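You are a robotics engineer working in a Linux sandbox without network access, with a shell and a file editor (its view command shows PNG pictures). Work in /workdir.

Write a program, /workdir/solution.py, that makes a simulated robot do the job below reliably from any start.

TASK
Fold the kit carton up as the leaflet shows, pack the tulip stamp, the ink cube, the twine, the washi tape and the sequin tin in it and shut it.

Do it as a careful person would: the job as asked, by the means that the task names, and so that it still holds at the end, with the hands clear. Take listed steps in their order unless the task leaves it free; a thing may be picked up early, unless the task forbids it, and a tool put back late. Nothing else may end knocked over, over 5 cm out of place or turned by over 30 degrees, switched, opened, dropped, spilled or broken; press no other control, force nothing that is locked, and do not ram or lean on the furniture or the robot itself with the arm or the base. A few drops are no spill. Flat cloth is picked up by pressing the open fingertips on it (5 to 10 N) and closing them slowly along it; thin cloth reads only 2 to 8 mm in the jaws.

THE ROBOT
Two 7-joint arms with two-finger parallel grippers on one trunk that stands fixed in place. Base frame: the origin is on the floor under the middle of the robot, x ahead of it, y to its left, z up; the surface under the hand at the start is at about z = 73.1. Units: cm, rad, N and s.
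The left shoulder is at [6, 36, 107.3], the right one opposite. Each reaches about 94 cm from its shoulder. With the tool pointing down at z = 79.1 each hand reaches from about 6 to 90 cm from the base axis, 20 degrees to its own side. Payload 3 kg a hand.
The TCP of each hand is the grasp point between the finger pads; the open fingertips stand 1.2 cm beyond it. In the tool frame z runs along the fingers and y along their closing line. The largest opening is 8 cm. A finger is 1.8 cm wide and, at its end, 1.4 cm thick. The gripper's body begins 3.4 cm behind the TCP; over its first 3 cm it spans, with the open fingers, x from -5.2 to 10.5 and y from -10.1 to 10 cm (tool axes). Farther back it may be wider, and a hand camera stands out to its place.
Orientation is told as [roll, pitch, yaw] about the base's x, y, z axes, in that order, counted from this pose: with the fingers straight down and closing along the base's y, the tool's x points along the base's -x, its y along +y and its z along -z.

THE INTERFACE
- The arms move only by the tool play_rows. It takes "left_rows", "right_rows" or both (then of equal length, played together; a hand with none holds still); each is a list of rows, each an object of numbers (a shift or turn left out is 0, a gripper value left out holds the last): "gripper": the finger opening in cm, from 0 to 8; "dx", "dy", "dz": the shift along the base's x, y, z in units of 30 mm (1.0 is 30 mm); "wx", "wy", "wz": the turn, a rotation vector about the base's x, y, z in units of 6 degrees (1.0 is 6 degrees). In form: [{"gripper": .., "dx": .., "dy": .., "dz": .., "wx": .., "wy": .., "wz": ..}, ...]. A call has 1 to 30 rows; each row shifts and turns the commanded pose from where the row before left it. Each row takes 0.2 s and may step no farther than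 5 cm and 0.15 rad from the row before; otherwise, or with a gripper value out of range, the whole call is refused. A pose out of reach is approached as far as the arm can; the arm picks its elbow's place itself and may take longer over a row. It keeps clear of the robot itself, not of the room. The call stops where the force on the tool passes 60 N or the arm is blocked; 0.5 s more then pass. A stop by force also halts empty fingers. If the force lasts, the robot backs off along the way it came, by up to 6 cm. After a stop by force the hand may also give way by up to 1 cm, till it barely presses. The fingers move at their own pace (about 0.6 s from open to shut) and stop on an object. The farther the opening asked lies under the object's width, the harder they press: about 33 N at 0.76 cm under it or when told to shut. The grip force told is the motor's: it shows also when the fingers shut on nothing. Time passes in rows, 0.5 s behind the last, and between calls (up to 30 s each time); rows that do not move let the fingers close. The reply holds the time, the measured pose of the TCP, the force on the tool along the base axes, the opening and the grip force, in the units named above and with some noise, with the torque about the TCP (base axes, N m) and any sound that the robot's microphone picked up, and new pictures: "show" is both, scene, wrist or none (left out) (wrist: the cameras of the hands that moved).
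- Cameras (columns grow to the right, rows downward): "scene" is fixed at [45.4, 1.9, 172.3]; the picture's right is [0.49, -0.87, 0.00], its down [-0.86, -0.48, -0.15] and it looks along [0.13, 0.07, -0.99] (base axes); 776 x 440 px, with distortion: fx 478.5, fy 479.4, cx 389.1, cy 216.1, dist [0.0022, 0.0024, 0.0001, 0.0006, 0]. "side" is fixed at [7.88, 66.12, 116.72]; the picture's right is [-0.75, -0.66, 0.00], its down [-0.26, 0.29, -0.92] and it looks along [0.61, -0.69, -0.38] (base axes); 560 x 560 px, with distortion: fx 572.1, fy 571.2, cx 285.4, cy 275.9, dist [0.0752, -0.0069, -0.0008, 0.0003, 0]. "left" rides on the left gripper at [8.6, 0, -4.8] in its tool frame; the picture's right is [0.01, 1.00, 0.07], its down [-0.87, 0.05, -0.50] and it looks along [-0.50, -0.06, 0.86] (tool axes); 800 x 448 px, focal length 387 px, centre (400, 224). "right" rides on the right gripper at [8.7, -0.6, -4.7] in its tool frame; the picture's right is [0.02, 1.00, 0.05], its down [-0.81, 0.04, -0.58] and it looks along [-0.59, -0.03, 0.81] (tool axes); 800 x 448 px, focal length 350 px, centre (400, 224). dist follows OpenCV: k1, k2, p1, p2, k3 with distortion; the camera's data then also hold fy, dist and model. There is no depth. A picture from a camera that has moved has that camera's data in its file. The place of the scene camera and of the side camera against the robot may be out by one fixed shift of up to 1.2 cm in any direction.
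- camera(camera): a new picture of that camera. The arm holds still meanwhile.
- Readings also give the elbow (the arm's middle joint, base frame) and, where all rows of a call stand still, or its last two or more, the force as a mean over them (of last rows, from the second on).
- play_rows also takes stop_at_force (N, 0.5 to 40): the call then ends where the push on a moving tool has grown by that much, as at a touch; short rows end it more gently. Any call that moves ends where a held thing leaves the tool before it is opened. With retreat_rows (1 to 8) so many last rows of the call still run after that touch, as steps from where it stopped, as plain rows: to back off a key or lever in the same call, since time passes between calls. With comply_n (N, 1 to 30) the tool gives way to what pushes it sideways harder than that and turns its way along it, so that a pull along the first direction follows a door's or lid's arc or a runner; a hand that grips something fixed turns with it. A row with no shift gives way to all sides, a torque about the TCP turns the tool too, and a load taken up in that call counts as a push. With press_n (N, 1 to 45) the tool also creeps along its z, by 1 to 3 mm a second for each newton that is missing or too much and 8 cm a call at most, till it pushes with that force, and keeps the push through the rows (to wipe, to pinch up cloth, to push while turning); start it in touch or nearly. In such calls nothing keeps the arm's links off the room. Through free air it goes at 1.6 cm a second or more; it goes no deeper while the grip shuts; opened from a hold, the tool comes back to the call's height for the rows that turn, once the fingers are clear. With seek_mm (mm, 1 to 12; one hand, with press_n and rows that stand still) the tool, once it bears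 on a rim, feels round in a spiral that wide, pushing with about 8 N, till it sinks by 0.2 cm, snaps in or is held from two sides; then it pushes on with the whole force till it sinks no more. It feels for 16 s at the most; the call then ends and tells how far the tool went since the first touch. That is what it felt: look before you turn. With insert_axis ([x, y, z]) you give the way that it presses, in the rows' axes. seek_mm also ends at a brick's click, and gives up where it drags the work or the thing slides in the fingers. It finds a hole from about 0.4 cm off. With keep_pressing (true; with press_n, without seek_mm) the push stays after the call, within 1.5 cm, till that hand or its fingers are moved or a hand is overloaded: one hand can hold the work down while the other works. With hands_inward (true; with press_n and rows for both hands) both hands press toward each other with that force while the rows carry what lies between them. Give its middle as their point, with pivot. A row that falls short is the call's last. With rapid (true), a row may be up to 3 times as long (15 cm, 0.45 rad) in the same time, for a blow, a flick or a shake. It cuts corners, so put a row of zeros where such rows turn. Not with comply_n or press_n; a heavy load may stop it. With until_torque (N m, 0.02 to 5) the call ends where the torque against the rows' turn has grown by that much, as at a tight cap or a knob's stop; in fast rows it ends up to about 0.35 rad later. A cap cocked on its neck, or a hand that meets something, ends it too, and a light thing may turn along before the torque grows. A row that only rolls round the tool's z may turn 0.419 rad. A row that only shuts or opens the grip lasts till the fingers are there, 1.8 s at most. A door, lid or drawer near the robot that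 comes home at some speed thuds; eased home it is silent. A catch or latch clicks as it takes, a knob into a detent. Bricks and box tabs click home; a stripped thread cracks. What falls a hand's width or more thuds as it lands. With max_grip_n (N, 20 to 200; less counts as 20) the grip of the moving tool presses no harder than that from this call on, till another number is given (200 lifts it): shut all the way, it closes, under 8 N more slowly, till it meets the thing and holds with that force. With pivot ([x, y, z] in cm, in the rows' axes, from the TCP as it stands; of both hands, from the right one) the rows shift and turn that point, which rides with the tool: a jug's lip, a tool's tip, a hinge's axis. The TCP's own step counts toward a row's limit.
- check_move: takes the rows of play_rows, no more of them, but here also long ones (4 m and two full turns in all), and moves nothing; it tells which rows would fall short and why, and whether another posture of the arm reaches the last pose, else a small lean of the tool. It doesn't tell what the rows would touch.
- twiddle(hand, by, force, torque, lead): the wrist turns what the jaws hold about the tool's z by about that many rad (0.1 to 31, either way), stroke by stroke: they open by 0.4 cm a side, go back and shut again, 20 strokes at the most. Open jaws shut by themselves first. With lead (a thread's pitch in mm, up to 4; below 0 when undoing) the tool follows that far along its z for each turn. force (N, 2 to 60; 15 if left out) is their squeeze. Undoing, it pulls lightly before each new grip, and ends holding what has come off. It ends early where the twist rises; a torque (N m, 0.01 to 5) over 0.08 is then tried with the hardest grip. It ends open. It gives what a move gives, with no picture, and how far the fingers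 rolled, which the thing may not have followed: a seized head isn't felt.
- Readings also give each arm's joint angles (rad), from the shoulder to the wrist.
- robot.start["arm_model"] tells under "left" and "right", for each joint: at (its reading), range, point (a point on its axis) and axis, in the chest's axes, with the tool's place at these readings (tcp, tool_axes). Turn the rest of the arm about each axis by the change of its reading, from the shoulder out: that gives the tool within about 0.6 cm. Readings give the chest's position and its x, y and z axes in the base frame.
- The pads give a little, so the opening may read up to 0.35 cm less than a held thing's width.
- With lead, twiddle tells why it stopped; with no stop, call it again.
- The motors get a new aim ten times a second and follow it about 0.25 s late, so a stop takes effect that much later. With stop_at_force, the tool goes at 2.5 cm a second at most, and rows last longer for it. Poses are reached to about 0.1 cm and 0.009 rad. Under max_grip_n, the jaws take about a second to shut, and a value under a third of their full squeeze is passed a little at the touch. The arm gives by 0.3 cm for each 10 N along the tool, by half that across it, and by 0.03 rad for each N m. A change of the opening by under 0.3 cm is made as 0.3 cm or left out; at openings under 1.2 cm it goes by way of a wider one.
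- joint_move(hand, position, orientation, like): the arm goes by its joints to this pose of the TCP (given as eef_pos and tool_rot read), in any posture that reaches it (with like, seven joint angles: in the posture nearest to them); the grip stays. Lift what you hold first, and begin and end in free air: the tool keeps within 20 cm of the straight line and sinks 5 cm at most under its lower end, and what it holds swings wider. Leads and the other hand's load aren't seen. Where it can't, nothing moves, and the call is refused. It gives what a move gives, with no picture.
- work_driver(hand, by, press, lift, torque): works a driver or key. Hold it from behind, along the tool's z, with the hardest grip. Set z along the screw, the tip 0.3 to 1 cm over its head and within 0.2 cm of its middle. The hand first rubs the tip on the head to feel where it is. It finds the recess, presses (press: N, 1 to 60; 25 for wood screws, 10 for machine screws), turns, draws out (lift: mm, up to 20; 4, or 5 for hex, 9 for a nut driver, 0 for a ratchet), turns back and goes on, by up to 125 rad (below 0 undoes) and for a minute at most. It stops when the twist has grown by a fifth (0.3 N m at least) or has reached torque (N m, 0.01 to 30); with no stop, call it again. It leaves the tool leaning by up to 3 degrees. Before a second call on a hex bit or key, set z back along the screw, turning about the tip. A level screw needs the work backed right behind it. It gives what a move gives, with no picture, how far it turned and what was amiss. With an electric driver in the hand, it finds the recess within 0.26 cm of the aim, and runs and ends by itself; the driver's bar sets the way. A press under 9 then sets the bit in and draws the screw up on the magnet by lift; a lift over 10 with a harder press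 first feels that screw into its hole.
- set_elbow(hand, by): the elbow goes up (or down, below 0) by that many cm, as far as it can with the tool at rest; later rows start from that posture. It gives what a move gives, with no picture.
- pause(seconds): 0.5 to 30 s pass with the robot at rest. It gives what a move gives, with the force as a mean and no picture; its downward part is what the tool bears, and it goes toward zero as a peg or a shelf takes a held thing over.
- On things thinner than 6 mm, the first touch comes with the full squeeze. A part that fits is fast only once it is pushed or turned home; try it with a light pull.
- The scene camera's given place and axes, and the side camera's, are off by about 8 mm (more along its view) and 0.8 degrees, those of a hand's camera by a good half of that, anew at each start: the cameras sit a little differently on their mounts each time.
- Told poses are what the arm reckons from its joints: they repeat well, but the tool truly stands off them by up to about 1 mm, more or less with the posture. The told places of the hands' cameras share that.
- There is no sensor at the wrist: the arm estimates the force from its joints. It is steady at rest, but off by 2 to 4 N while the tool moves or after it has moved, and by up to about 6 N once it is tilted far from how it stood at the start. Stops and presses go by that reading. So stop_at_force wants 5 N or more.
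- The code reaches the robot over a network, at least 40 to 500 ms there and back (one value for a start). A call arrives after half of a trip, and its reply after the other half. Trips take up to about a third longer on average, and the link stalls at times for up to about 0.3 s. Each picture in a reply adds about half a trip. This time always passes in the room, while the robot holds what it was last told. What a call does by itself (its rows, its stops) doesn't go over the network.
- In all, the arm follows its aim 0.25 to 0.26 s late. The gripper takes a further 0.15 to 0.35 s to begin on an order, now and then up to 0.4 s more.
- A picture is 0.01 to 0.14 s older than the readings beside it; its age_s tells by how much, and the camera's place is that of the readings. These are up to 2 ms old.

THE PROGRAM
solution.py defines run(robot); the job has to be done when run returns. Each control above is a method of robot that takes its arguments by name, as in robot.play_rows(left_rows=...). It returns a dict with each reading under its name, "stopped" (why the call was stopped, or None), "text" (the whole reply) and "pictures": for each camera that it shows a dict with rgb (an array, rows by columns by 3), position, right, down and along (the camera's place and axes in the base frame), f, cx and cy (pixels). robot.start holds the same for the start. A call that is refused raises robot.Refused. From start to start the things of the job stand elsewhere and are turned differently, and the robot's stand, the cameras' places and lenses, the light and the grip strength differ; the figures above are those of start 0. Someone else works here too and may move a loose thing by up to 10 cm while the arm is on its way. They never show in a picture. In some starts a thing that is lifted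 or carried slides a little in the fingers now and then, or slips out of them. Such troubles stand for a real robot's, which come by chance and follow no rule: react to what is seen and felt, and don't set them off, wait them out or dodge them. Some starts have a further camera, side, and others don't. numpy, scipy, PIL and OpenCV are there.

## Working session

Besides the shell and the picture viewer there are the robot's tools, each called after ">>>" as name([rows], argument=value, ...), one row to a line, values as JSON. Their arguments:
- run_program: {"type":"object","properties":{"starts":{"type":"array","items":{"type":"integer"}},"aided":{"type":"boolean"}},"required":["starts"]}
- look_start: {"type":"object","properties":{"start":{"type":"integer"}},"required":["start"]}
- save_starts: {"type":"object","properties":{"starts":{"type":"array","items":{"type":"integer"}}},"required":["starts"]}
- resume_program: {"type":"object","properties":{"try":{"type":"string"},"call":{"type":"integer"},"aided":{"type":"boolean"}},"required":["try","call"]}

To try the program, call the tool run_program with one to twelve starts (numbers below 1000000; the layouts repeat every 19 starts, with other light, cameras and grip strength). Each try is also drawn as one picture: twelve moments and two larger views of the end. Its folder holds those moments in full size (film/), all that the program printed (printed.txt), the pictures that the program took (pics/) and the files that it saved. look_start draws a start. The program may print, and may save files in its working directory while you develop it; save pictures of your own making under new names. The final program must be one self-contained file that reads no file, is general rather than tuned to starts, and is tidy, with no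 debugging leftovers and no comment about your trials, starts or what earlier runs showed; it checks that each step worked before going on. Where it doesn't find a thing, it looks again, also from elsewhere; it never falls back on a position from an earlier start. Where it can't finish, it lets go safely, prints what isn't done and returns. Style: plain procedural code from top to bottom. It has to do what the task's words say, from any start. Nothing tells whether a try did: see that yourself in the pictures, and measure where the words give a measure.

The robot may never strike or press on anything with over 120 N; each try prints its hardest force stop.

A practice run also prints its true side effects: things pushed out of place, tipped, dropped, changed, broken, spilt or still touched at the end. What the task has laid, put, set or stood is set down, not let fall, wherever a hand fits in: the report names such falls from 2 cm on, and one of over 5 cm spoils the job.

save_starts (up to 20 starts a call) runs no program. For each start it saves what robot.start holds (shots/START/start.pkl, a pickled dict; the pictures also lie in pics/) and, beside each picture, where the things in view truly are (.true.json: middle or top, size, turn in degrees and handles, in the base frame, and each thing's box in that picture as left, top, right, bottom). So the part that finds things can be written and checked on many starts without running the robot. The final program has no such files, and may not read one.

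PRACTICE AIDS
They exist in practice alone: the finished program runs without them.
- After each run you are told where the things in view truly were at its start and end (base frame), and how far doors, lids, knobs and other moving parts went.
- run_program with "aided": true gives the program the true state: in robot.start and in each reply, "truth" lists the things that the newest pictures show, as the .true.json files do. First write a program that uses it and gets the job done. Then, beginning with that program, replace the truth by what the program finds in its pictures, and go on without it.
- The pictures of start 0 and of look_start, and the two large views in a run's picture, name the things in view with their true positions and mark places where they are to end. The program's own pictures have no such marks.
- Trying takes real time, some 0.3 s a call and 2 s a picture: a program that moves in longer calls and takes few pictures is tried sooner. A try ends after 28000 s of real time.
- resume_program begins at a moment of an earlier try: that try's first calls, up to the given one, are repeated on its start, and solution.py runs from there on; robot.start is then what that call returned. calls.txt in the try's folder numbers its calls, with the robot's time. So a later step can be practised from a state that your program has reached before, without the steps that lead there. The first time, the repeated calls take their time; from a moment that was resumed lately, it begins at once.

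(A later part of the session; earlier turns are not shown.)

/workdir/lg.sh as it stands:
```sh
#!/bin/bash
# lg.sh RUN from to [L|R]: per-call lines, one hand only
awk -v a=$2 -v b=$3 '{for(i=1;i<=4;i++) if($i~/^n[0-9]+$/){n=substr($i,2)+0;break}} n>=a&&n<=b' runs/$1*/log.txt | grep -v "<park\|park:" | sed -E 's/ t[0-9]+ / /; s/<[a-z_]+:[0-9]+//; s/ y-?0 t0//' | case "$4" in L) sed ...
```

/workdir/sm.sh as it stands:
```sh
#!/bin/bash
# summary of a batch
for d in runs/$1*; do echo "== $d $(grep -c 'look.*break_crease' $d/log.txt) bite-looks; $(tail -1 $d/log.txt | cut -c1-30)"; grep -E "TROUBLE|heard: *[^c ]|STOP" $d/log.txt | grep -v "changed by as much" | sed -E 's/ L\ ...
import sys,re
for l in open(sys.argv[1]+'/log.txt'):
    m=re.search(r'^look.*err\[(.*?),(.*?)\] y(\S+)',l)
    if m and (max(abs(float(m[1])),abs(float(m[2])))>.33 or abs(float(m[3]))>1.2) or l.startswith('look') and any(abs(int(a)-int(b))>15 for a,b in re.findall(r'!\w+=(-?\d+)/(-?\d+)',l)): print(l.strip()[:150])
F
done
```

>>> run_program(starts=[68,83,84,85,86,88], aided=true)

```text
start 68: the program ran to its end; ended at 1724 s after 677 calls; force stops 0; side effects: none; picture: runs/062_start68/film.png
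truly, at the start (base frame, cm): kit carton middle [62.0, -15.3, 73.3], turned -22.0 degrees; tulip stamp middle [76.5, 23.5, 74.1], turned 86.0 degrees; kit carton inside top [62.0, -15.1, 73.4], turned -22.0 degrees; ink cube middle [87.9, 4.9, 74.1], turned -126.0 degrees; twine middle [79.3, -13.0, 74.2], turned -74.0 degrees; washi tape middle [75.9, -34.9, 74.0], turned -101.0 degrees; sequin tin middle [74.4, -26.8, 74.1], turned 152.0 degrees; model window wall middle [67.7, -42.4, 79.2], turned -19.0 degrees; model tulip middle [56.7, -44.1, 76.6], turned -109.0 degrees; kit carton wall top middle [56.7, -28.4, 73.3], turned to 0.0 degrees (shut 90.0, open 0.0); kit carton inner wall middle [55.6, -31.0, 73.3], turned to 0.0 degrees (shut 90.0, open 0.0); kit carton front wall middle [57.7, -25.7, 73.3], turned to 0.0 degrees (shut 90.0, open 0.0); kit carton left lid wing middle [61.3, 9.0, 73.3], turned to 0.0 degrees (shut 90.0, open 0.0); kit carton right front ear middle [67.7, -29.7, 73.3], turned to 0.0 degrees (shut 90.0, open 0.0); model clock wall middle [69.1, -48.3, 79.2], turned -19.0 degrees; kit carton lid flap middle [74.0, 14.6, 73.3], turned to -0.0 degrees (shut 90.0, open 0.0)
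truly, at the end (base frame, cm): kit carton middle [59.5, -13.1, 73.3], turned 0.0 degrees; tulip stamp middle [55.0, -12.5, 74.4], turned 179.0 degrees; kit carton inside top [59.5, -12.9, 73.4], turned 0.0 degrees; ink cube middle [59.7, -12.5, 74.4], turned 0.0 degrees; twine middle [63.7, -12.7, 74.5], turned -103.0 degrees; washi tape middle [59.1, -17.2, 74.3], turned -27.0 degrees; sequin tin middle [59.4, -7.5, 74.4], turned -133.0 degrees; model tulip middle [56.6, -44.9, 76.6], turned -107.0 degrees; model desk top middle [48.7, -61.8, 73.6], turned -69.0 degrees; model drawer unit middle [56.9, -60.9, 76.0], turned -66.0 degrees; model window wall middle [67.3, -43.6, 79.2], turned -17.0 degrees; model clock wall middle [69.2, -48.7, 79.2], turned -17.0 degrees; wall rack middle [64.6, -44.4, 74.4], turned -107.0 degrees; model book chest middle [48.5, -77.3, 74.8], turned -70.0 degrees
truly, parts that move: kit carton wall top turns from 90 (shut) to 0 (open) degrees: 0 at the start, 0 to 97.1 on the way, 89.8 at the end; kit carton inner wall turns from 90 (shut) to 0 (open) degrees: 0 at the start, 0 to 108.7 on the way, 89.4 at the end; kit carton front wall turns from 90 (shut) to 0 (open) degrees: 0 at the start, 0 to 90.9 on the way, 89.4 at the end; kit carton left lid wing turns from 90 (shut) to 0 (open) degrees: 0 at the start, 0 to 163.2 on the way, 97.1 at the end; kit carton right front ear turns from 90 (shut) to 0 (open) degrees: 0 at the start, -43.7 to 150.6 on the way, 89.6 at the end; kit carton lid flap turns from 90 (shut) to 0 (open) degrees: -0 at the start, -0 to 103 on the way, 87.7 at the end; kit carton left front ear turns from 90 (shut) to 0 (open) degrees: 0 at the start, -36.5 to 158.2 on the way, 89.6 at the end; kit carton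 left back ear turns from 90 (shut) to 0 (open) degrees: -0 at the start, -36.4 to 155 on the way, 89.4 at the end
The carton is folded, packed and shut.

start 83: the program ran to its end; ended at 1766 s after 674 calls; force stops 0; side effects: none; picture: runs/062_start83/film.png
truly, at the start (base frame, cm): kit carton middle [50.5, -9.0, 73.9], turned 36.0 degrees; tulip stamp middle [75.2, -22.4, 74.7], turned 22.0 degrees; kit carton inside top [50.5, -8.9, 74.0], turned 36.0 degrees; ink cube middle [71.9, -10.3, 74.7], turned -88.0 degrees; twine middle [75.8, 14.9, 74.7], turned -43.0 degrees; washi tape middle [67.8, 15.1, 74.7], turned 109.0 degrees; sequin tin middle [71.1, -4.8, 74.6], turned -96.0 degrees; kit carton left front ear middle [48.4, -24.4, 73.9], turned to -0.0 degrees (shut 90.0, open 0.0); kit carton left side middle [41.8, -15.2, 73.9], turned to 0.0 degrees (shut 90.0, open 0.0); kit carton front wall middle [57.1, -18.1, 73.9], turned to -0.0 degrees (shut 90.0, open 0.0); kit carton wall top middle [58.8, -20.5, 73.9], turned to -0.0 degrees (shut 90.0, open 0.0); kit carton inner wall middle [60.4, -22.8, 73.9], turned to -0.0 degrees (shut 90.0, open 0.0); kit carton right lid wing middle [45.5, 14.7, 73.9], turned to 0.0 degrees (shut 90.0, open 0.0); kit carton right back ear middle [52.7, 6.3, 73.9], turned to 0.0 degrees (shut 90.0, open 0.0); kit carton right front ear middle [65.8, -11.9, 73.9], turned to -0.0 degrees (shut 90.0, open 0.0); kit carton left back ear middle [35.3, -6.2, 73.9], turned to 0.0 degrees (shut 90.0, open 0.0)
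truly, at the end (base frame, cm): kit carton middle [52.5, -14.0, 73.9], turned -1.0 degrees; tulip stamp middle [47.8, -13.6, 75.0], turned -1.0 degrees; kit carton inside top [52.5, -13.9, 74.0], turned -1.0 degrees; ink cube middle [52.5, -13.7, 75.0], turned -91.0 degrees; twine middle [56.9, -13.3, 75.0], turned -14.0 degrees; washi tape middle [52.3, -18.7, 75.0], turned 5.0 degrees; sequin tin middle [52.5, -8.6, 74.9], turned -152.0 degrees; model tulip middle [57.0, -47.7, 77.3], turned -92.0 degrees; model desk top middle [47.1, -64.7, 74.2], turned -66.0 degrees; model drawer unit middle [61.8, -55.2, 76.6], turned -30.0 degrees; model window wall middle [67.4, -42.7, 80.0], turned -2.0 degrees; model book chest middle [52.1, -74.1, 75.2], turned -121.0 degrees; model clock wall middle [70.6, -48.2, 80.0], turned -2.0 degrees; wall rack middle [64.9, -45.1, 75.0], turned -92.0 degrees; kit carton wall top middle [52.5, -22.4, 79.0], turned to 90.2 degrees (shut 90.0, open 0.0); kit carton left front ear middle [47.3, -22.3, 76.4], turned to 89.6 degrees (shut 90.0, open 0.0)
truly, parts that move: kit carton left front ear turns from 90 (shut) to 0 (open) degrees: -0 at the start, -48 to 150.9 on the way, 89.6 at the end; kit carton left side turns from 90 (shut) to 0 (open) degrees: 0 at the start, 0 to 151.7 on the way, 90.5 at the end; kit carton front wall turns from 90 (shut) to 0 (open) degrees: -0 at the start, -0.1 to 90.7 on the way, 89.4 at the end; kit carton wall top turns from 90 (shut) to 0 (open) degrees: -0 at the start, -0 to 98.3 on the way, 90.2 at the end; kit carton inner wall turns from 90 (shut) to 0 (open) degrees: -0 at the start, -0 to 106.3 on the way, 89 at the end; kit carton right lid wing turns from 90 (shut) to 0 (open) degrees: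 0 at the start, 0 to 160.6 on the way, 95.7 at the end; kit carton right back ear turns from 90 (shut) to 0 (open) degrees: 0 at the start, -44.9 to 151.4 on the way, 89.5 at the end; kit carton right front ear turns from 90 (shut) to 0 (open) degrees: -0 at the start, -44.9 to 149.8 on the way, 89.6 at the end
The carton is folded, packed and shut.

start 84: the program ran to its end; ended at 1549 s after 622 calls; force stops 0; side effects: none; picture: runs/062_start84/film.png
truly, at the start (base frame, cm): kit carton middle [55.6, -7.4, 74.1], turned -3.0 degrees; tulip stamp middle [64.7, 24.8, 75.2], turned 92.0 degrees; kit carton inside top [55.6, -7.2, 74.2], turned -3.0 degrees; ink cube middle [75.5, -5.6, 74.9], turned -165.0 degrees; twine middle [78.5, -13.1, 74.9], turned 49.0 degrees; washi tape middle [78.9, 8.7, 74.8], turned -41.0 degrees; sequin tin middle [86.8, -26.8, 74.9], turned -170.0 degrees; kit carton right lid wing middle [66.3, 14.4, 74.1], turned to 0.0 degrees (shut 90.0, open 0.0); kit carton lid middle [56.7, 14.5, 74.1], turned to -0.0 degrees (shut 90.0, open 0.0); kit carton wall top middle [54.9, -21.5, 74.1], turned to 0.0 degrees (shut 90.0, open 0.0); kit carton lid flap middle [57.2, 24.8, 74.1], turned to -0.0 degrees (shut 90.0, open 0.0); kit carton inner wall middle [54.7, -24.3, 74.1], turned to 0.0 degrees (shut 90.0, open 0.0); kit carton front wall middle [55.0, -18.6, 74.1], turned to -0.0 degrees (shut 90.0, open 0.0); kit carton right back ear middle [66.8, 3.3, 74.1], turned to 0.0 degrees (shut 90.0, open 0.0); kit carton left front ear middle [44.3, -18.1, 74.1], turned to -0.0 degrees (shut 90.0, open 0.0); kit carton back wall middle [56.1, 3.8, 74.1], turned to 0.0 degrees (shut 90.0, open 0.0)
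truly, at the end (base frame, cm): kit carton middle [54.0, -15.7, 74.1], turned 0.0 degrees; tulip stamp middle [49.7, -15.2, 75.2], turned 179.0 degrees; kit carton inside top [54.0, -15.5, 74.2], turned 0.0 degrees; ink cube middle [54.4, -15.4, 75.2], turned 180.0 degrees; twine middle [58.7, -15.5, 75.2], turned 19.0 degrees; washi tape middle [53.9, -20.4, 75.1], turned -133.0 degrees; sequin tin middle [54.0, -10.2, 75.2], turned -81.0 degrees; model desk top middle [53.1, -63.0, 74.4], turned -107.0 degrees; model tulip middle [65.0, -50.4, 77.4], turned -64.0 degrees; model drawer unit middle [65.6, -59.6, 76.8], turned -102.0 degrees; model book chest middle [54.5, -75.0, 75.7], turned -127.0 degrees; kit carton wall top middle [54.0, -24.0, 79.2], turned to 90.5 degrees (shut 90.0, open 0.0); kit carton left front ear middle [48.8, -24.0, 76.6], turned to 89.6 degrees (shut 90.0, open 0.0); model window wall middle [71.7, -41.4, 80.1], turned 26.0 degrees; kit carton front wall middle [54.0, -24.3, 76.7], turned to 89.4 degrees (shut 90.0, open 0.0); kit carton lid flap middle [54.0, -23.2, 77.3], turned to 87.9 degrees (shut 90.0, open 0.0)
truly, parts that move: kit carton right lid wing turns from 90 (shut) to 0 (open) degrees: 0 at the start, 0 to 161.5 on the way, 95.4 at the end; kit carton lid turns from 90 (shut) to 0 (open) degrees: -0 at the start, -2.5 to 91.6 on the way, 91.6 at the end; kit carton wall top turns from 90 (shut) to 0 (open) degrees: 0 at the start, 0 to 97.9 on the way, 90.5 at the end; kit carton lid flap turns from 90 (shut) to 0 (open) degrees: -0 at the start, -0 to 100.8 on the way, 87.9 at the end; kit carton inner wall turns from 90 (shut) to 0 (open) degrees: 0 at the start, 0 to 99.9 on the way, 88.7 at the end; kit carton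 front wall turns from 90 (shut) to 0 (open) degrees: -0 at the start, -0.1 to 90.6 on the way, 89.4 at the end; kit carton right back ear turns from 90 (shut) to 0 (open) degrees: 0 at the start, -60.6 to 150.2 on the way, 89.5 at the end; kit carton left front ear turns from 90 (shut) to 0 (open) degrees: -0 at the start, -59.3 to 151.1 on the way, 89.6 at the end
lay_out: stopped in row 20 (left hand): the held thing left the tool; the commanded pose is now the measured one
The carton is folded, packed and shut.

start 85: the program ran to its end; ended at 1910 s after 689 calls; force stops 0; side effects: none; picture: runs/062_start85/film.png
truly, at the start (base frame, cm): kit carton middle [60.9, -11.0, 72.8], turned 0.0 degrees; tulip stamp middle [89.4, 19.6, 73.7], turned 104.0 degrees; kit carton inside top [60.9, -10.9, 73.0], turned 0.0 degrees; ink cube middle [84.4, -5.1, 73.6], turned 10.0 degrees; twine middle [70.4, 25.3, 73.6], turned 79.0 degrees; washi tape middle [84.1, -31.5, 73.6], turned -56.0 degrees; sequin tin middle [79.7, 4.6, 73.6], turned 43.0 degrees; model window wall middle [61.0, -42.1, 79.1], turned -12.0 degrees; kit carton wall top middle [60.8, -25.1, 72.8], turned to -0.0 degrees (shut 90.0, open 0.0); kit carton inner wall middle [60.7, -28.0, 72.8], turned to -0.0 degrees (shut 90.0, open 0.0); kit carton front wall middle [60.8, -22.3, 72.8], turned to -0.0 degrees (shut 90.0, open 0.0); kit carton lid flap middle [61.2, 21.1, 72.8], turned to 0.0 degrees (shut 90.0, open 0.0); kit carton left lid wing middle [51.4, 11.3, 72.8], turned to 0.0 degrees (shut 90.0, open 0.0); kit carton left front ear middle [50.1, -22.2, 72.8], turned to -0.0 degrees (shut 90.0, open 0.0); kit carton right front ear middle [71.5, -22.4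, 72.8], turned to -0.0 degrees (shut 90.0, open 0.0); kit carton lid middle [61.1, 10.9, 72.8], turned to 0.0 degrees (shut 90.0, open 0.0)
truly, at the end (base frame, cm): kit carton middle [59.0, -12.0, 72.8], turned 0.0 degrees; tulip stamp middle [54.6, -11.7, 74.0], turned 90.0 degrees; kit carton inside top [59.0, -11.9, 73.0], turned 0.0 degrees; ink cube middle [59.4, -11.7, 73.9], turned 0.0 degrees; twine middle [63.7, -11.6, 73.9], turned 110.0 degrees; washi tape middle [58.8, -16.6, 73.9], turned 34.0 degrees; sequin tin middle [58.8, -7.1, 73.9], turned -33.0 degrees; model tulip middle [49.9, -45.3, 76.3], turned -102.0 degrees; model desk top middle [50.6, -56.4, 73.2], turned -97.0 degrees; model window wall middle [61.0, -42.1, 79.1], turned -12.0 degrees; model drawer unit middle [57.9, -55.1, 75.5], turned -91.0 degrees; model clock wall middle [63.3, -48.1, 79.1], turned -12.0 degrees; model book chest middle [48.4, -68.9, 74.3], turned -99.0 degrees; wall rack middle [58.1, -44.0, 74.0], turned -102.0 degrees; model drawer unit middle [64.9, -58.3, 75.5], turned -49.0 degrees
truly, parts that move: kit carton wall top turns from 90 (shut) to 0 (open) degrees: -0 at the start, -0 to 89.6 on the way, 89.5 at the end; kit carton inner wall turns from 90 (shut) to 0 (open) degrees: -0 at the start, -0 to 109.6 on the way, 89.7 at the end; kit carton front wall turns from 90 (shut) to 0 (open) degrees: -0 at the start, -0 to 91.1 on the way, 89.4 at the end; kit carton lid flap turns from 90 (shut) to 0 (open) degrees: 0 at the start, 0 to 107.5 on the way, 88.1 at the end; kit carton left lid wing turns from 90 (shut) to 0 (open) degrees: 0 at the start, 0 to 161.9 on the way, 96.4 at the end; kit carton left front ear turns from 90 (shut) to 0 (open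) degrees: -0 at the start, -51.3 to 156.4 on the way, 89.6 at the end; kit carton right front ear turns from 90 (shut) to 0 (open) degrees: -0 at the start, -35.2 to 151.4 on the way, 89.6 at the end; kit carton lid turns from 90 (shut) to 0 (open) degrees: 0 at the start, -2.3 to 91.4 on the way, 91.4 at the end
pack: stopped in row 9 (left hand): the held thing left the tool; the commanded pose is now the measured one
The carton is folded, packed and shut.

start 86: the program ran to its end; ended at 1353 s after 479 calls; force stops 0; side effects: kit stamp was dropped, not set down; tulip stamp was let fall 7 cm into its place; picture: runs/062_start86/film.png
truly, at the start (base frame, cm): kit carton middle [62.2, -15.5, 73.9], turned 2.0 degrees; tulip stamp middle [81.2, 10.5, 74.8], turned -124.0 degrees; kit carton inside top [62.2, -15.3, 74.1], turned 2.0 degrees; ink cube middle [89.6, 18.3, 74.7], turned 170.0 degrees; twine middle [80.8, -23.4, 74.8], turned -123.0 degrees; washi tape middle [83.3, -18.3, 74.6], turned -99.0 degrees; sequin tin middle [79.3, 17.9, 74.6], turned -111.0 degrees; model window wall middle [62.4, -42.5, 80.0], turned 9.0 degrees; model clock wall middle [66.5, -47.2, 80.0], turned 9.0 degrees; model tulip middle [53.3, -49.3, 77.3], turned -81.0 degrees; kit carton left front ear middle [51.9, -27.1, 73.9], turned to -0.0 degrees (shut 90.0, open 0.0); kit carton inner wall middle [62.8, -32.5, 73.9], turned to -0.0 degrees (shut 90.0, open 0.0); kit carton wall top middle [62.7, -29.6, 73.9], turned to -0.0 degrees (shut 90.0, open 0.0); kit carton front wall middle [62.6, -26.7, 73.9], turned to -0.0 degrees (shut 90.0, open 0.0); wall rack middle [60.4, -45.3, 75.1], turned -81.0 degrees; kit carton left side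 middle [51.5, -15.9, 73.9], turned to -0.0 degrees (shut 90.0, open 0.0)
truly, at the end (base frame, cm): kit carton middle [58.6, -10.6, 73.9], turned -1.0 degrees; tulip stamp middle [75.2, 5.0, 74.8], turned -172.0 degrees; kit carton inside top [58.6, -10.5, 74.1], turned -1.0 degrees; ink cube middle [46.5, -33.6, 74.7], turned 59.0 degrees; twine middle [80.8, -23.4, 74.8], turned -123.0 degrees; washi tape middle [83.3, -18.3, 74.6], turned -99.0 degrees; sequin tin middle [84.1, 28.4, 74.6], turned -52.0 degrees; kit carton right lid wing middle [68.5, 11.4, 76.0], turned to 20.9 degrees (shut 90.0, open 0.0); kit carton right back ear middle [64.0, -2.4, 76.5], turned to 90.1 degrees (shut 90.0, open 0.0); kit carton lid middle [58.9, 11.2, 75.3], turned to -0.8 degrees (shut 90.0, open 0.0); kit carton back wall middle [58.8, 0.6, 74.2], turned to 6.1 degrees (shut 90.0, open 0.0); kit carton right side middle [66.8, -10.7, 76.5], turned to 90.4 degrees (shut 90.0, open 0.0); kit carton lid flap middle [59.0, 21.2, 76.9], turned to 20.9 degrees (shut 90.0, open 0.0); kit carton left back ear middle [53.5, -2.3, 76.5], turned to 91.2 degrees (shut 90.0, open 0.0); kit carton left lid wing middle [51.5, 11.5, 77.2], turned to 97.0 degrees (shut 90.0, open 0.0); carton leaflet middle [97.4, -11.4, 87.1], turned -93.0 degrees
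truly, parts that move: kit carton left front ear turns from 90 (shut) to 0 (open) degrees: -0 at the start, -53.9 to 152.9 on the way, 89.6 at the end; kit carton inner wall turns from 90 (shut) to 0 (open) degrees: -0 at the start, -0 to 109 on the way, 89.7 at the end; kit carton wall top turns from 90 (shut) to 0 (open) degrees: -0 at the start, -0 to 98 on the way, 89.5 at the end; kit carton front wall turns from 90 (shut) to 0 (open) degrees: -0 at the start, -0 to 90.7 on the way, 89.4 at the end; kit carton left side turns from 90 (shut) to 0 (open) degrees: -0 at the start, -0 to 153.3 on the way, 90.4 at the end; kit carton lid turns from 90 (shut) to 0 (open) degrees: 0 at the start, -3.2 to 11.1 on the way, -0.8 at the end; kit carton left lid wing turns from 90 (shut) to 0 (open) degrees: 0 at the start, 0 to 162.2 on the way, 97 at the end; kit carton back wall turns from 90 (shut) to 0 (open) degrees: -0 at the start, -1.1 to 6.1 on the way, 6.1 at the end
fold_wings: the left arm fell short
fold_wings: stopped in row 5 (left hand): the held thing left the tool; the commanded pose is now the measured one
fold_wings: the left arm fell short
fold_wings: stopped in row 7 (left hand): the held thing left the tool; the commanded pose is now the measured one

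start 88: the program ran to its end; ended at 1823 s after 702 calls; force stops 0; side effects: none; picture: runs/062_start88/film.png
truly, at the start (base frame, cm): kit carton middle [48.6, -9.0, 73.7], turned -5.0 degrees; tulip stamp middle [66.7, -0.7, 74.5], turned 62.0 degrees; kit carton inside top [48.6, -8.8, 73.8], turned -5.0 degrees; ink cube middle [68.5, -25.5, 74.5], turned -46.0 degrees; twine middle [73.1, -17.3, 74.6], turned 88.0 degrees; washi tape middle [78.7, -42.9, 74.4], turned -64.0 degrees; sequin tin middle [65.8, 10.1, 74.5], turned 70.0 degrees; model window wall middle [55.3, -47.5, 79.7], turned 16.0 degrees; model clock wall middle [59.9, -51.6, 79.7], turned 16.0 degrees; kit carton right front ear middle [58.4, -21.1, 73.7], turned to -0.0 degrees (shut 90.0, open 0.0); kit carton back wall middle [49.5, 2.2, 73.7], turned to -0.0 degrees (shut 90.0, open 0.0); kit carton inner wall middle [47.2, -25.9, 73.7], turned to 0.0 degrees (shut 90.0, open 0.0); kit carton lid middle [50.4, 12.9, 73.7], turned to 0.0 degrees (shut 90.0, open 0.0); kit carton wall top middle [47.5, -23.0, 73.7], turned to -0.0 degrees (shut 90.0, open 0.0); kit carton left back ear middle [38.9, 3.0, 73.7], turned to 0.0 degrees (shut 90.0, open 0.0); kit carton front wall middle [47.7, -20.2, 73.7], turned to -0.0 degrees (shut 90.0, open 0.0)
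truly, at the end (base frame, cm): kit carton middle [52.2, -10.5, 73.7], turned 0.0 degrees; tulip stamp middle [47.8, -10.3, 74.8], turned 0.0 degrees; kit carton inside top [52.2, -10.3, 73.8], turned 0.0 degrees; ink cube middle [52.2, -10.0, 74.8], turned -90.0 degrees; twine middle [56.7, -10.2, 74.9], turned 73.0 degrees; washi tape middle [52.3, -15.0, 74.7], turned 26.0 degrees; sequin tin middle [52.0, -5.2, 74.8], turned 26.0 degrees; model tulip middle [47.1, -55.2, 77.1], turned -74.0 degrees; model window wall middle [55.3, -47.5, 79.7], turned 16.0 degrees; model clock wall middle [59.9, -51.6, 79.7], turned 16.0 degrees; wall rack middle [53.6, -50.4, 74.8], turned -74.0 degrees; model drawer unit middle [52.0, -67.5, 76.5], turned -98.0 degrees; model desk top middle [39.8, -68.9, 74.0], turned -105.0 degrees; model drawer unit middle [61.9, -63.2, 76.5], turned -65.0 degrees; kit carton wall top middle [52.1, -18.8, 78.8], turned to 89.4 degrees (shut 90.0, open 0.0)
truly, parts that move: kit carton right front ear turns from 90 (shut) to 0 (open) degrees: -0 at the start, -60.8 to 149.1 on the way, 89.6 at the end; kit carton back wall turns from 90 (shut) to 0 (open) degrees: -0 at the start, -1.2 to 90.5 on the way, 87.5 at the end; kit carton inner wall turns from 90 (shut) to 0 (open) degrees: 0 at the start, 0 to 110.3 on the way, 89.8 at the end; kit carton lid turns from 90 (shut) to 0 (open) degrees: 0 at the start, -2.9 to 92 on the way, 92 at the end; kit carton wall top turns from 90 (shut) to 0 (open) degrees: -0 at the start, -0 to 93 on the way, 89.4 at the end; kit carton left back ear turns from 90 (shut) to 0 (open) degrees: 0 at the start, -64.4 to 150 on the way, 89.4 at the end; kit carton front wall turns from 90 (shut) to 0 (open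) degrees: -0 at the start, -0 to 90.7 on the way, 89.4 at the end; kit carton right side turns from 90 (shut) to 0 (open) degrees: -0 at the start, -0 to 155.9 on the way, 89.4 at the end
lay_out: the ink cube was not gripped
lock_front: the tabs did not click
The carton is folded, packed and shut.
```

```bash
cd /workdir && ./sm.sh 062
```

```text
== runs/062_start68 12 bite-looks; END 678 1723.7
== runs/062_start83 12 bite-looks; END 675 1765.5
look n302 require seen126 err[-0.34,-0.11] y-0.5 ns=89 fro=90 top=82 inn=98
== runs/062_start84 12 bite-looks; END 623 1549.0
  n49 t139 travel:529<set_down:756 STOP:row 20 (left hand): the held thing left the tool; the commanded pose is now the measured 
TROUBLE n49 stopped in row 20 (left hand): the held thing left the tool; the commanded pose is now the measured one
  n249 t650 lock_front:1165 STOP:row 4 (right hand): the held thing left the tool; the commanded pose is now the measured 
look n616 is_shut seen124 err[-0.13,0.29] y-1.0 bac=105 lid=23 !fla=58/88
== runs/062_start85 12 bite-looks; END 690 1910.3
  n520 t1467 lift:501<travel:527 STOP:row 9 (left hand): the held thing left the tool; the commanded pose is now the measured o
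TROUBLE n520 stopped in row 9 (left hand): the held thing left the tool; the commanded pose is now the measured one
== runs/062_start86 12 bite-looks; TROUBLE n480 stopped in row 7 
TROUBLE n383 the left arm fell short
  n438 t1211 travel:529<set_down:756 STOP:row 5 (left hand): the held thing left the tool; the commanded pose is now the measured o
TROUBLE n438 stopped in row 5 (left hand): the held thing left the tool; the commanded pose is now the measured one
TROUBLE n459 the left arm fell short
  n480 t1352 lift:501<travel:527 STOP:row 7 (left hand): the held thing left the tool; the commanded pose is now the measured o
TROUBLE n480 stopped in row 7 (left hand): the held thing left the tool; the commanded pose is now the measured one
look n382 fold_over seen71 err[36.94,-13.89] y-1.1 !ns=80/90 nw=95
== runs/062_start88 12 bite-looks; END 703 1822.6
TROUBLE n83 the ink cube was not gripped
TROUBLE n320 the tabs did not click
  n350 t956 lock_front:1164 STOP:row 10 (right hand): the held thing left the tool; the commanded pose is now the measured
look n276 break_crease seen167 err[0.05,0.16] y-0.1 !top=25/8 !inn=0/20
look n660 is_shut seen134 err[-0.10,-0.01] y0.6 bac=88 lid=87 !fla=88/59
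```

```bash
cd /workdir && ./lg.sh 062_start86 374 440 | cut -c1-200 | head -70; export OMP_NUM_THREADS=1 OPENBLAS_NUM_THREADS=1; python3 dev/rv.py runs/062_start86 382
```

```text
  n374 fold_over:1014 L[-5.90,25.51,2.62] F[3,1,2] g0.0 R[0.45,13.74,1.74] F[-6,-6,24] g7.94 C[-0.0,-0.1,1.0] y-1 t5 nw=162
  n375 fold_over:1014 L[-5.91,25.51,2.61] F[3,2,2] g0.0 R[0.45,13.74,1.74] F[-6,-6,24] g7.94 C[-0.0,-0.1,1.0] y-1 t5
  n376 dwell:430 L[-5.92,25.51,2.60] F[2,2,2] g0.0 R[0.46,13.75,1.74] F[-6,-6,24] g7.94 C[-0.0,-0.1,1.0] y-1 t5
  n377 fold_over:1017 L[-10.71,25.49,12.40] F[-1,1,-0] g0.0 R[0.46,13.75,1.74] F[-5,-6,24] g7.94 C[0.1,-0.0,1.0] y-1 t5 nw=97
  n378 fold_wings:1266 L[-9.04,36.04,14.03] F[1,0,-2] g0.0 R[0.46,13.75,1.74] F[-5,-7,24] g7.94 C[0.1,-0.0,1.0] y-1 t5
  n379 fold_wings:1264 L[11.86,35.99,13.94] F[-1,2,-2] g0.0 R[0.46,13.75,1.74] F[-6,-6,24] g7.94 C[0.1,-0.0,1.0] y-1 t5
  n380 fold_over:1011 L[14.26,25.48,12.43] F[1,2,-1] g0.0 R[0.46,13.75,1.74] F[-5,-6,24] g7.94 C[0.1,-0.0,1.0] y-1 t5
look n382 fold_over seen71 err[36.94,-13.89] y-1.1 !ns=80/90 nw=95
  n383 fold_over:1013 L[-12.41,35.54,9.42] F[0,0,-3] g0.0 R[-36.94,27.68,1.74] F[-5,-6,24] g7.94 C[-36.9,13.9,1.0] y1 t5
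TROUBLE n383 the left arm fell short
  n384 dwell:430 L[-12.37,35.55,9.55] F[-0,0,-2] g0.0 R[-36.94,27.68,1.74] F[-5,-6,24] g7.94 C[-36.9,13.9,1.0] y1 t5
  n385 let_go:1372 L[-12.33,35.60,9.50] F[-0,0,-2] g1.01 R[-36.94,27.68,1.74] F[-5,-6,24] g7.94 C[-36.9,13.9,1.0] y1 t5
  n386 lift:501 L[-12.50,35.55,18.15] F[0,1,-4] g1.01 R[-36.94,27.68,1.74] F[-5,-6,24] g7.94 C[-36.9,13.9,1.0] y1 t5
  n387 lift:501 L[-12.43,35.60,18.09] F[-0,1,-3] g1.01 R[-37.11,27.66,18.04] F[-1,-1,-1] g7.96 C[-37.0,13.8,0.2] y1 t0 bac=6
  n388 lift:501 L[-12.76,35.69,22.03] F[1,-0,-2] g1.01 R[-37.12,27.65,18.03] F[-1,-1,-0] g7.96 C[-37.0,13.8,0.2] y1 t0
  n391 lift:501 L[-57.94,75.64,32.22] F[1,1,-2] g8.0 R[-37.15,27.62,22.05] F[-1,-2,-1] g7.96 C[-37.0,13.8,0.2] y1 t0
  n395 travel:529 L[-14.81,43.77,14.02] F[0,-0,-3] g8.0 R[-54.11,-28.25,32.24] F[-0,-3,2] g7.96 C[-37.0,13.8,0.2] y1 t0
found n396 sequin tin left yaw-15 lean0 ink :0.45/2.91 tuli:0.87/0.15 sequ:0.94/0.25
  n397 travel:529 L[-14.87,43.69,6.01] F[-0,1,-1] g6.4 R[-54.11,-28.25,32.24] F[0,-3,1] g7.96 C[-37.0,13.8,0.2] y1 t0
  n398 pick_up:730 L[-14.90,43.69,2.08] F[-0,1,-2] g6.4 R[-54.11,-28.25,32.24] F[-0,-3,1] g7.96 C[-37.0,13.8,0.2] y1 t0
  n399 pick_up:732 L[-14.90,43.70,2.09] F[-0,1,-2] g4.22 R[-54.12,-28.25,32.24] F[-0,-3,1] g7.96 C[-37.0,13.8,0.2] y1 t0
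  n400 lift:501 L[-14.93,43.74,16.11] F[1,0,-2] g4.22 R[-54.11,-28.25,32.24] F[-0,-3,0] g7.96 C[-37.0,13.8,0.2] y1 t0 sequ[82.1,18.4,15.0]t0
  n401 travel:529 L[-13.15,53.39,8.24] F[1,0,-3] g4.22 R[-54.12,-28.26,32.24] F[-0,-2,3] g7.96 C[-37.0,13.8,0.2] y1 t0 sequ[84.1,28.4,7.1]t0
  n402 set_down:757 L[-13.19,53.38,2.87] F[1,1,-2] g4.22 R[-54.11,-28.25,32.24] F[-0,-2,3] g7.96 C[-37.0,13.8,0.2] y1 t0 sequ[84.1,28.4,1.7]t0
  n403 set_down:760 L[-13.11,53.36,2.09] F[1,1,-1] g4.22 R[-54.12,-28.25,32.24] F[-0,-2,2] g7.96 C[-37.0,13.8,0.2] y1 t0 sequ[84.2,28.3,0.9]t0 STOP:row 10 (left hand): the force on the tool 
  n404 release:744 L[-13.24,53.40,2.18] F[1,1,-0] g5.23 R[-54.12,-28.25,32.24] F[-1,-1,2] g7.96 C[-37.0,13.8,0.2] y1 t0
  n405 release:745 L[-13.14,53.37,3.97] F[0,1,-1] g5.23 R[-54.12,-28.26,32.24] F[-1,-3,1] g7.96 C[-37.0,13.8,0.2] y1 t0
  n406 release:746 L[-13.18,53.37,3.87] F[0,1,-1] g0.0 R[-54.12,-28.25,32.24] F[-1,-2,1] g7.96 C[-37.0,13.8,0.2] y1 t0
  n407 release:751 L[-13.18,53.37,3.87] F[-0,1,-1] g5.25 R[-54.12,-28.25,32.24] F[-1,-2,1] g7.96 C[-37.0,13.8,0.2] y1 t0
  n408 lift:501 L[-13.14,53.38,8.62] F[1,-1,-2] g5.25 R[-54.12,-28.25,32.24] F[-1,-2,2] g7.96 C[-37.0,13.8,0.2] y1 t0
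  n409 lift:501 L[-13.17,53.38,22.04] F[2,1,-2] g5.25 R[-54.12,-28.25,32.25] F[-1,-2,2] g7.96 C[-37.0,13.8,0.2] y1 t0
  n412 travel:529 L[-18.44,47.44,21.94] F[-0,-0,-4] g7.96 R[-54.12,-28.25,32.24] F[-0,-1,1] g7.96 C[-37.0,13.8,0.2] y1 t0
  n413 travel:529 L[-14.27,44.42,11.90] F[-0,-2,-3] g7.96 R[-54.11,-28.25,32.24] F[0,-2,1] g7.96 C[-37.0,13.8,0.2] y1 t0
found n414 ink cube left yaw-188 lean33 ink :0.82/0.05
  n415 lift:501 L[-14.26,44.36,15.94] F[-2,-3,-4] g7.96 R[-54.12,-28.26,32.24] F[0,-1,1] g7.96 C[-37.0,13.8,0.2] y1 t0
  n416 travel:529 L[-7.55,43.90,5.83] F[-0,-2,-2] g5.96 R[-54.11,-28.25,32.24] F[-0,-1,2] g7.96 C[-37.0,13.8,0.2] y1 t0
  n417 pick_up:730 L[-7.54,43.85,1.81] F[-2,-1,-4] g5.96 R[-54.12,-28.25,32.24] F[-0,-2,2] g7.96 C[-37.0,13.8,0.2] y1 t0
  n418 pick_up:732 L[-7.54,43.84,1.82] F[-1,-1,-4] g3.57 R[-54.12,-28.25,32.24] F[-0,-1,2] g7.96 C[-37.0,13.8,0.2] y1 t0
  n419 lift:501 L[-7.52,43.91,16.03] F[0,-2,-4] g3.57 R[-54.12,-28.25,32.24] F[-0,-1,1] g7.96 C[-37.0,13.8,0.2] y1 t0 ink [89.6,18.3,15.3]t0
  n420 travel:529 L[-40.91,9.28,16.07] F[4,2,-0] g3.57 R[-54.12,-28.25,32.25] F[-1,-1,1] g7.96 C[-37.0,13.8,0.2] y1 t0 ink [54.1,-14.9,15.3]t0
  n421 travel:529 L[-48.04,-9.21,8.11] F[-0,0,0] g3.57 R[-54.11,-28.26,32.24] F[-2,-2,1] g7.96 C[-37.0,13.8,0.2] y1 t0 ink [46.5,-33.6,7.3]t0
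  n422 set_down:757 L[-48.06,-9.18,2.70] F[-1,1,-0] g3.57 R[-54.12,-28.25,32.24] F[-2,-2,1] g7.96 C[-37.0,13.8,0.2] y1 t0 ink [46.5,-33.6,1.9]t0
  n423 set_down:760 L[-48.00,-9.22,1.81] F[-1,1,1] g3.57 R[-54.12,-28.25,32.25] F[-2,-2,1] g7.96 C[-37.0,13.8,0.2] y1 t0 ink [46.5,-33.6,1.0]t0 STOP:row 10 (left hand): the force on the tool
  n424 release:744 L[-48.03,-9.19,1.91] F[-0,1,0] g4.56 R[-54.12,-28.25,32.24] F[-2,-2,1] g7.96 C[-37.0,13.8,0.2] y1 t0
  n425 release:745 L[-48.05,-9.19,3.61] F[0,1,-0] g4.56 R[-54.12,-28.25,32.24] F[-1,-2,1] g7.96 C[-37.0,13.8,0.2] y1 t0
  n426 release:746 L[-48.06,-9.19,3.60] F[0,1,-0] g0.0 R[-54.12,-28.25,32.24] F[-2,-2,1] g7.96 C[-37.0,13.8,0.2] y1 t0
  n427 release:751 L[-48.06,-9.19,3.60] F[0,2,-0] g4.51 R[-54.12,-28.25,32.24] F[-2,-2,1] g7.96 C[-37.0,13.8,0.2] y1 t0
  n428 lift:501 L[-48.07,-9.16,8.65] F[1,2,-1] g4.51 R[-54.12,-28.25,32.24] F[-2,-2,0] g7.96 C[-37.0,13.8,0.2] y1 t0
  n429 lift:501 L[-48.14,-9.18,21.98] F[1,1,-1] g4.51 R[-54.12,-28.25,32.25] F[-2,-2,1] g7.96 C[-37.0,13.8,0.2] y1 t0
  n432 travel:529 L[-15.37,35.81,14.02] F[1,0,-2] g8.0 R[-54.12,-28.24,32.26] F[-2,-1,1] g7.96 C[-37.0,13.8,0.2] y1 t0
found n433 tulip stamp left yaw-30 lean0 tuli:0.86/0.05
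  n434 travel:529 L[-15.42,35.70,6.04] F[1,1,-2] g6.01 R[-54.12,-28.24,32.26] F[-1,-2,1] g7.96 C[-37.0,13.8,0.2] y1 t0
  n435 pick_up:730 L[-15.41,35.71,2.09] F[1,-0,-1] g6.01 R[-54.12,-28.24,32.26] F[-1,-2,1] g7.96 C[-37.0,13.8,0.2] y1 t0
  n436 pick_up:732 L[-15.40,35.72,2.10] F[1,-0,-1] g3.53 R[-54.13,-28.24,32.26] F[-1,-2,1] g7.96 C[-37.0,13.8,0.2] y1 t0
  n437 lift:501 L[-15.45,35.72,8.67] F[1,0,-2] g3.53 R[-54.12,-28.24,32.26] F[-1,-2,1] g7.96 C[-37.0,13.8,0.2] y1 t0 tuli[81.1,10.4,7.7]t0
  n438 travel:529 L[-21.13,26.16,8.68] F[1,1,-2] g3.0 R[-54.12,-28.25,32.25] F[-1,-2,1] g7.96 C[-37.0,13.8,0.2] y1 t0 tuli[76.1,7.2,1.1]t0 STOP:row 5 (left hand): the held thing left the too
TROUBLE n438 stopped in row 5 (left hand): the held thing left the tool; the commanded pose is now the measured one
  n439 dwell:430 L[-21.09,26.15,8.62] F[1,1,-2] g0.0 R[-54.12,-28.23,32.26] F[-1,-1,1] g7.96 C[-37.0,13.8,0.2] y1 t0
  n440 let_go:1372 L[-21.09,26.15,8.62] F[1,1,-2] g1.01 R[-54.13,-28.24,32.26] F[-1,-1,1] g7.96 C[-37.0,13.8,0.2] y1 t0
```

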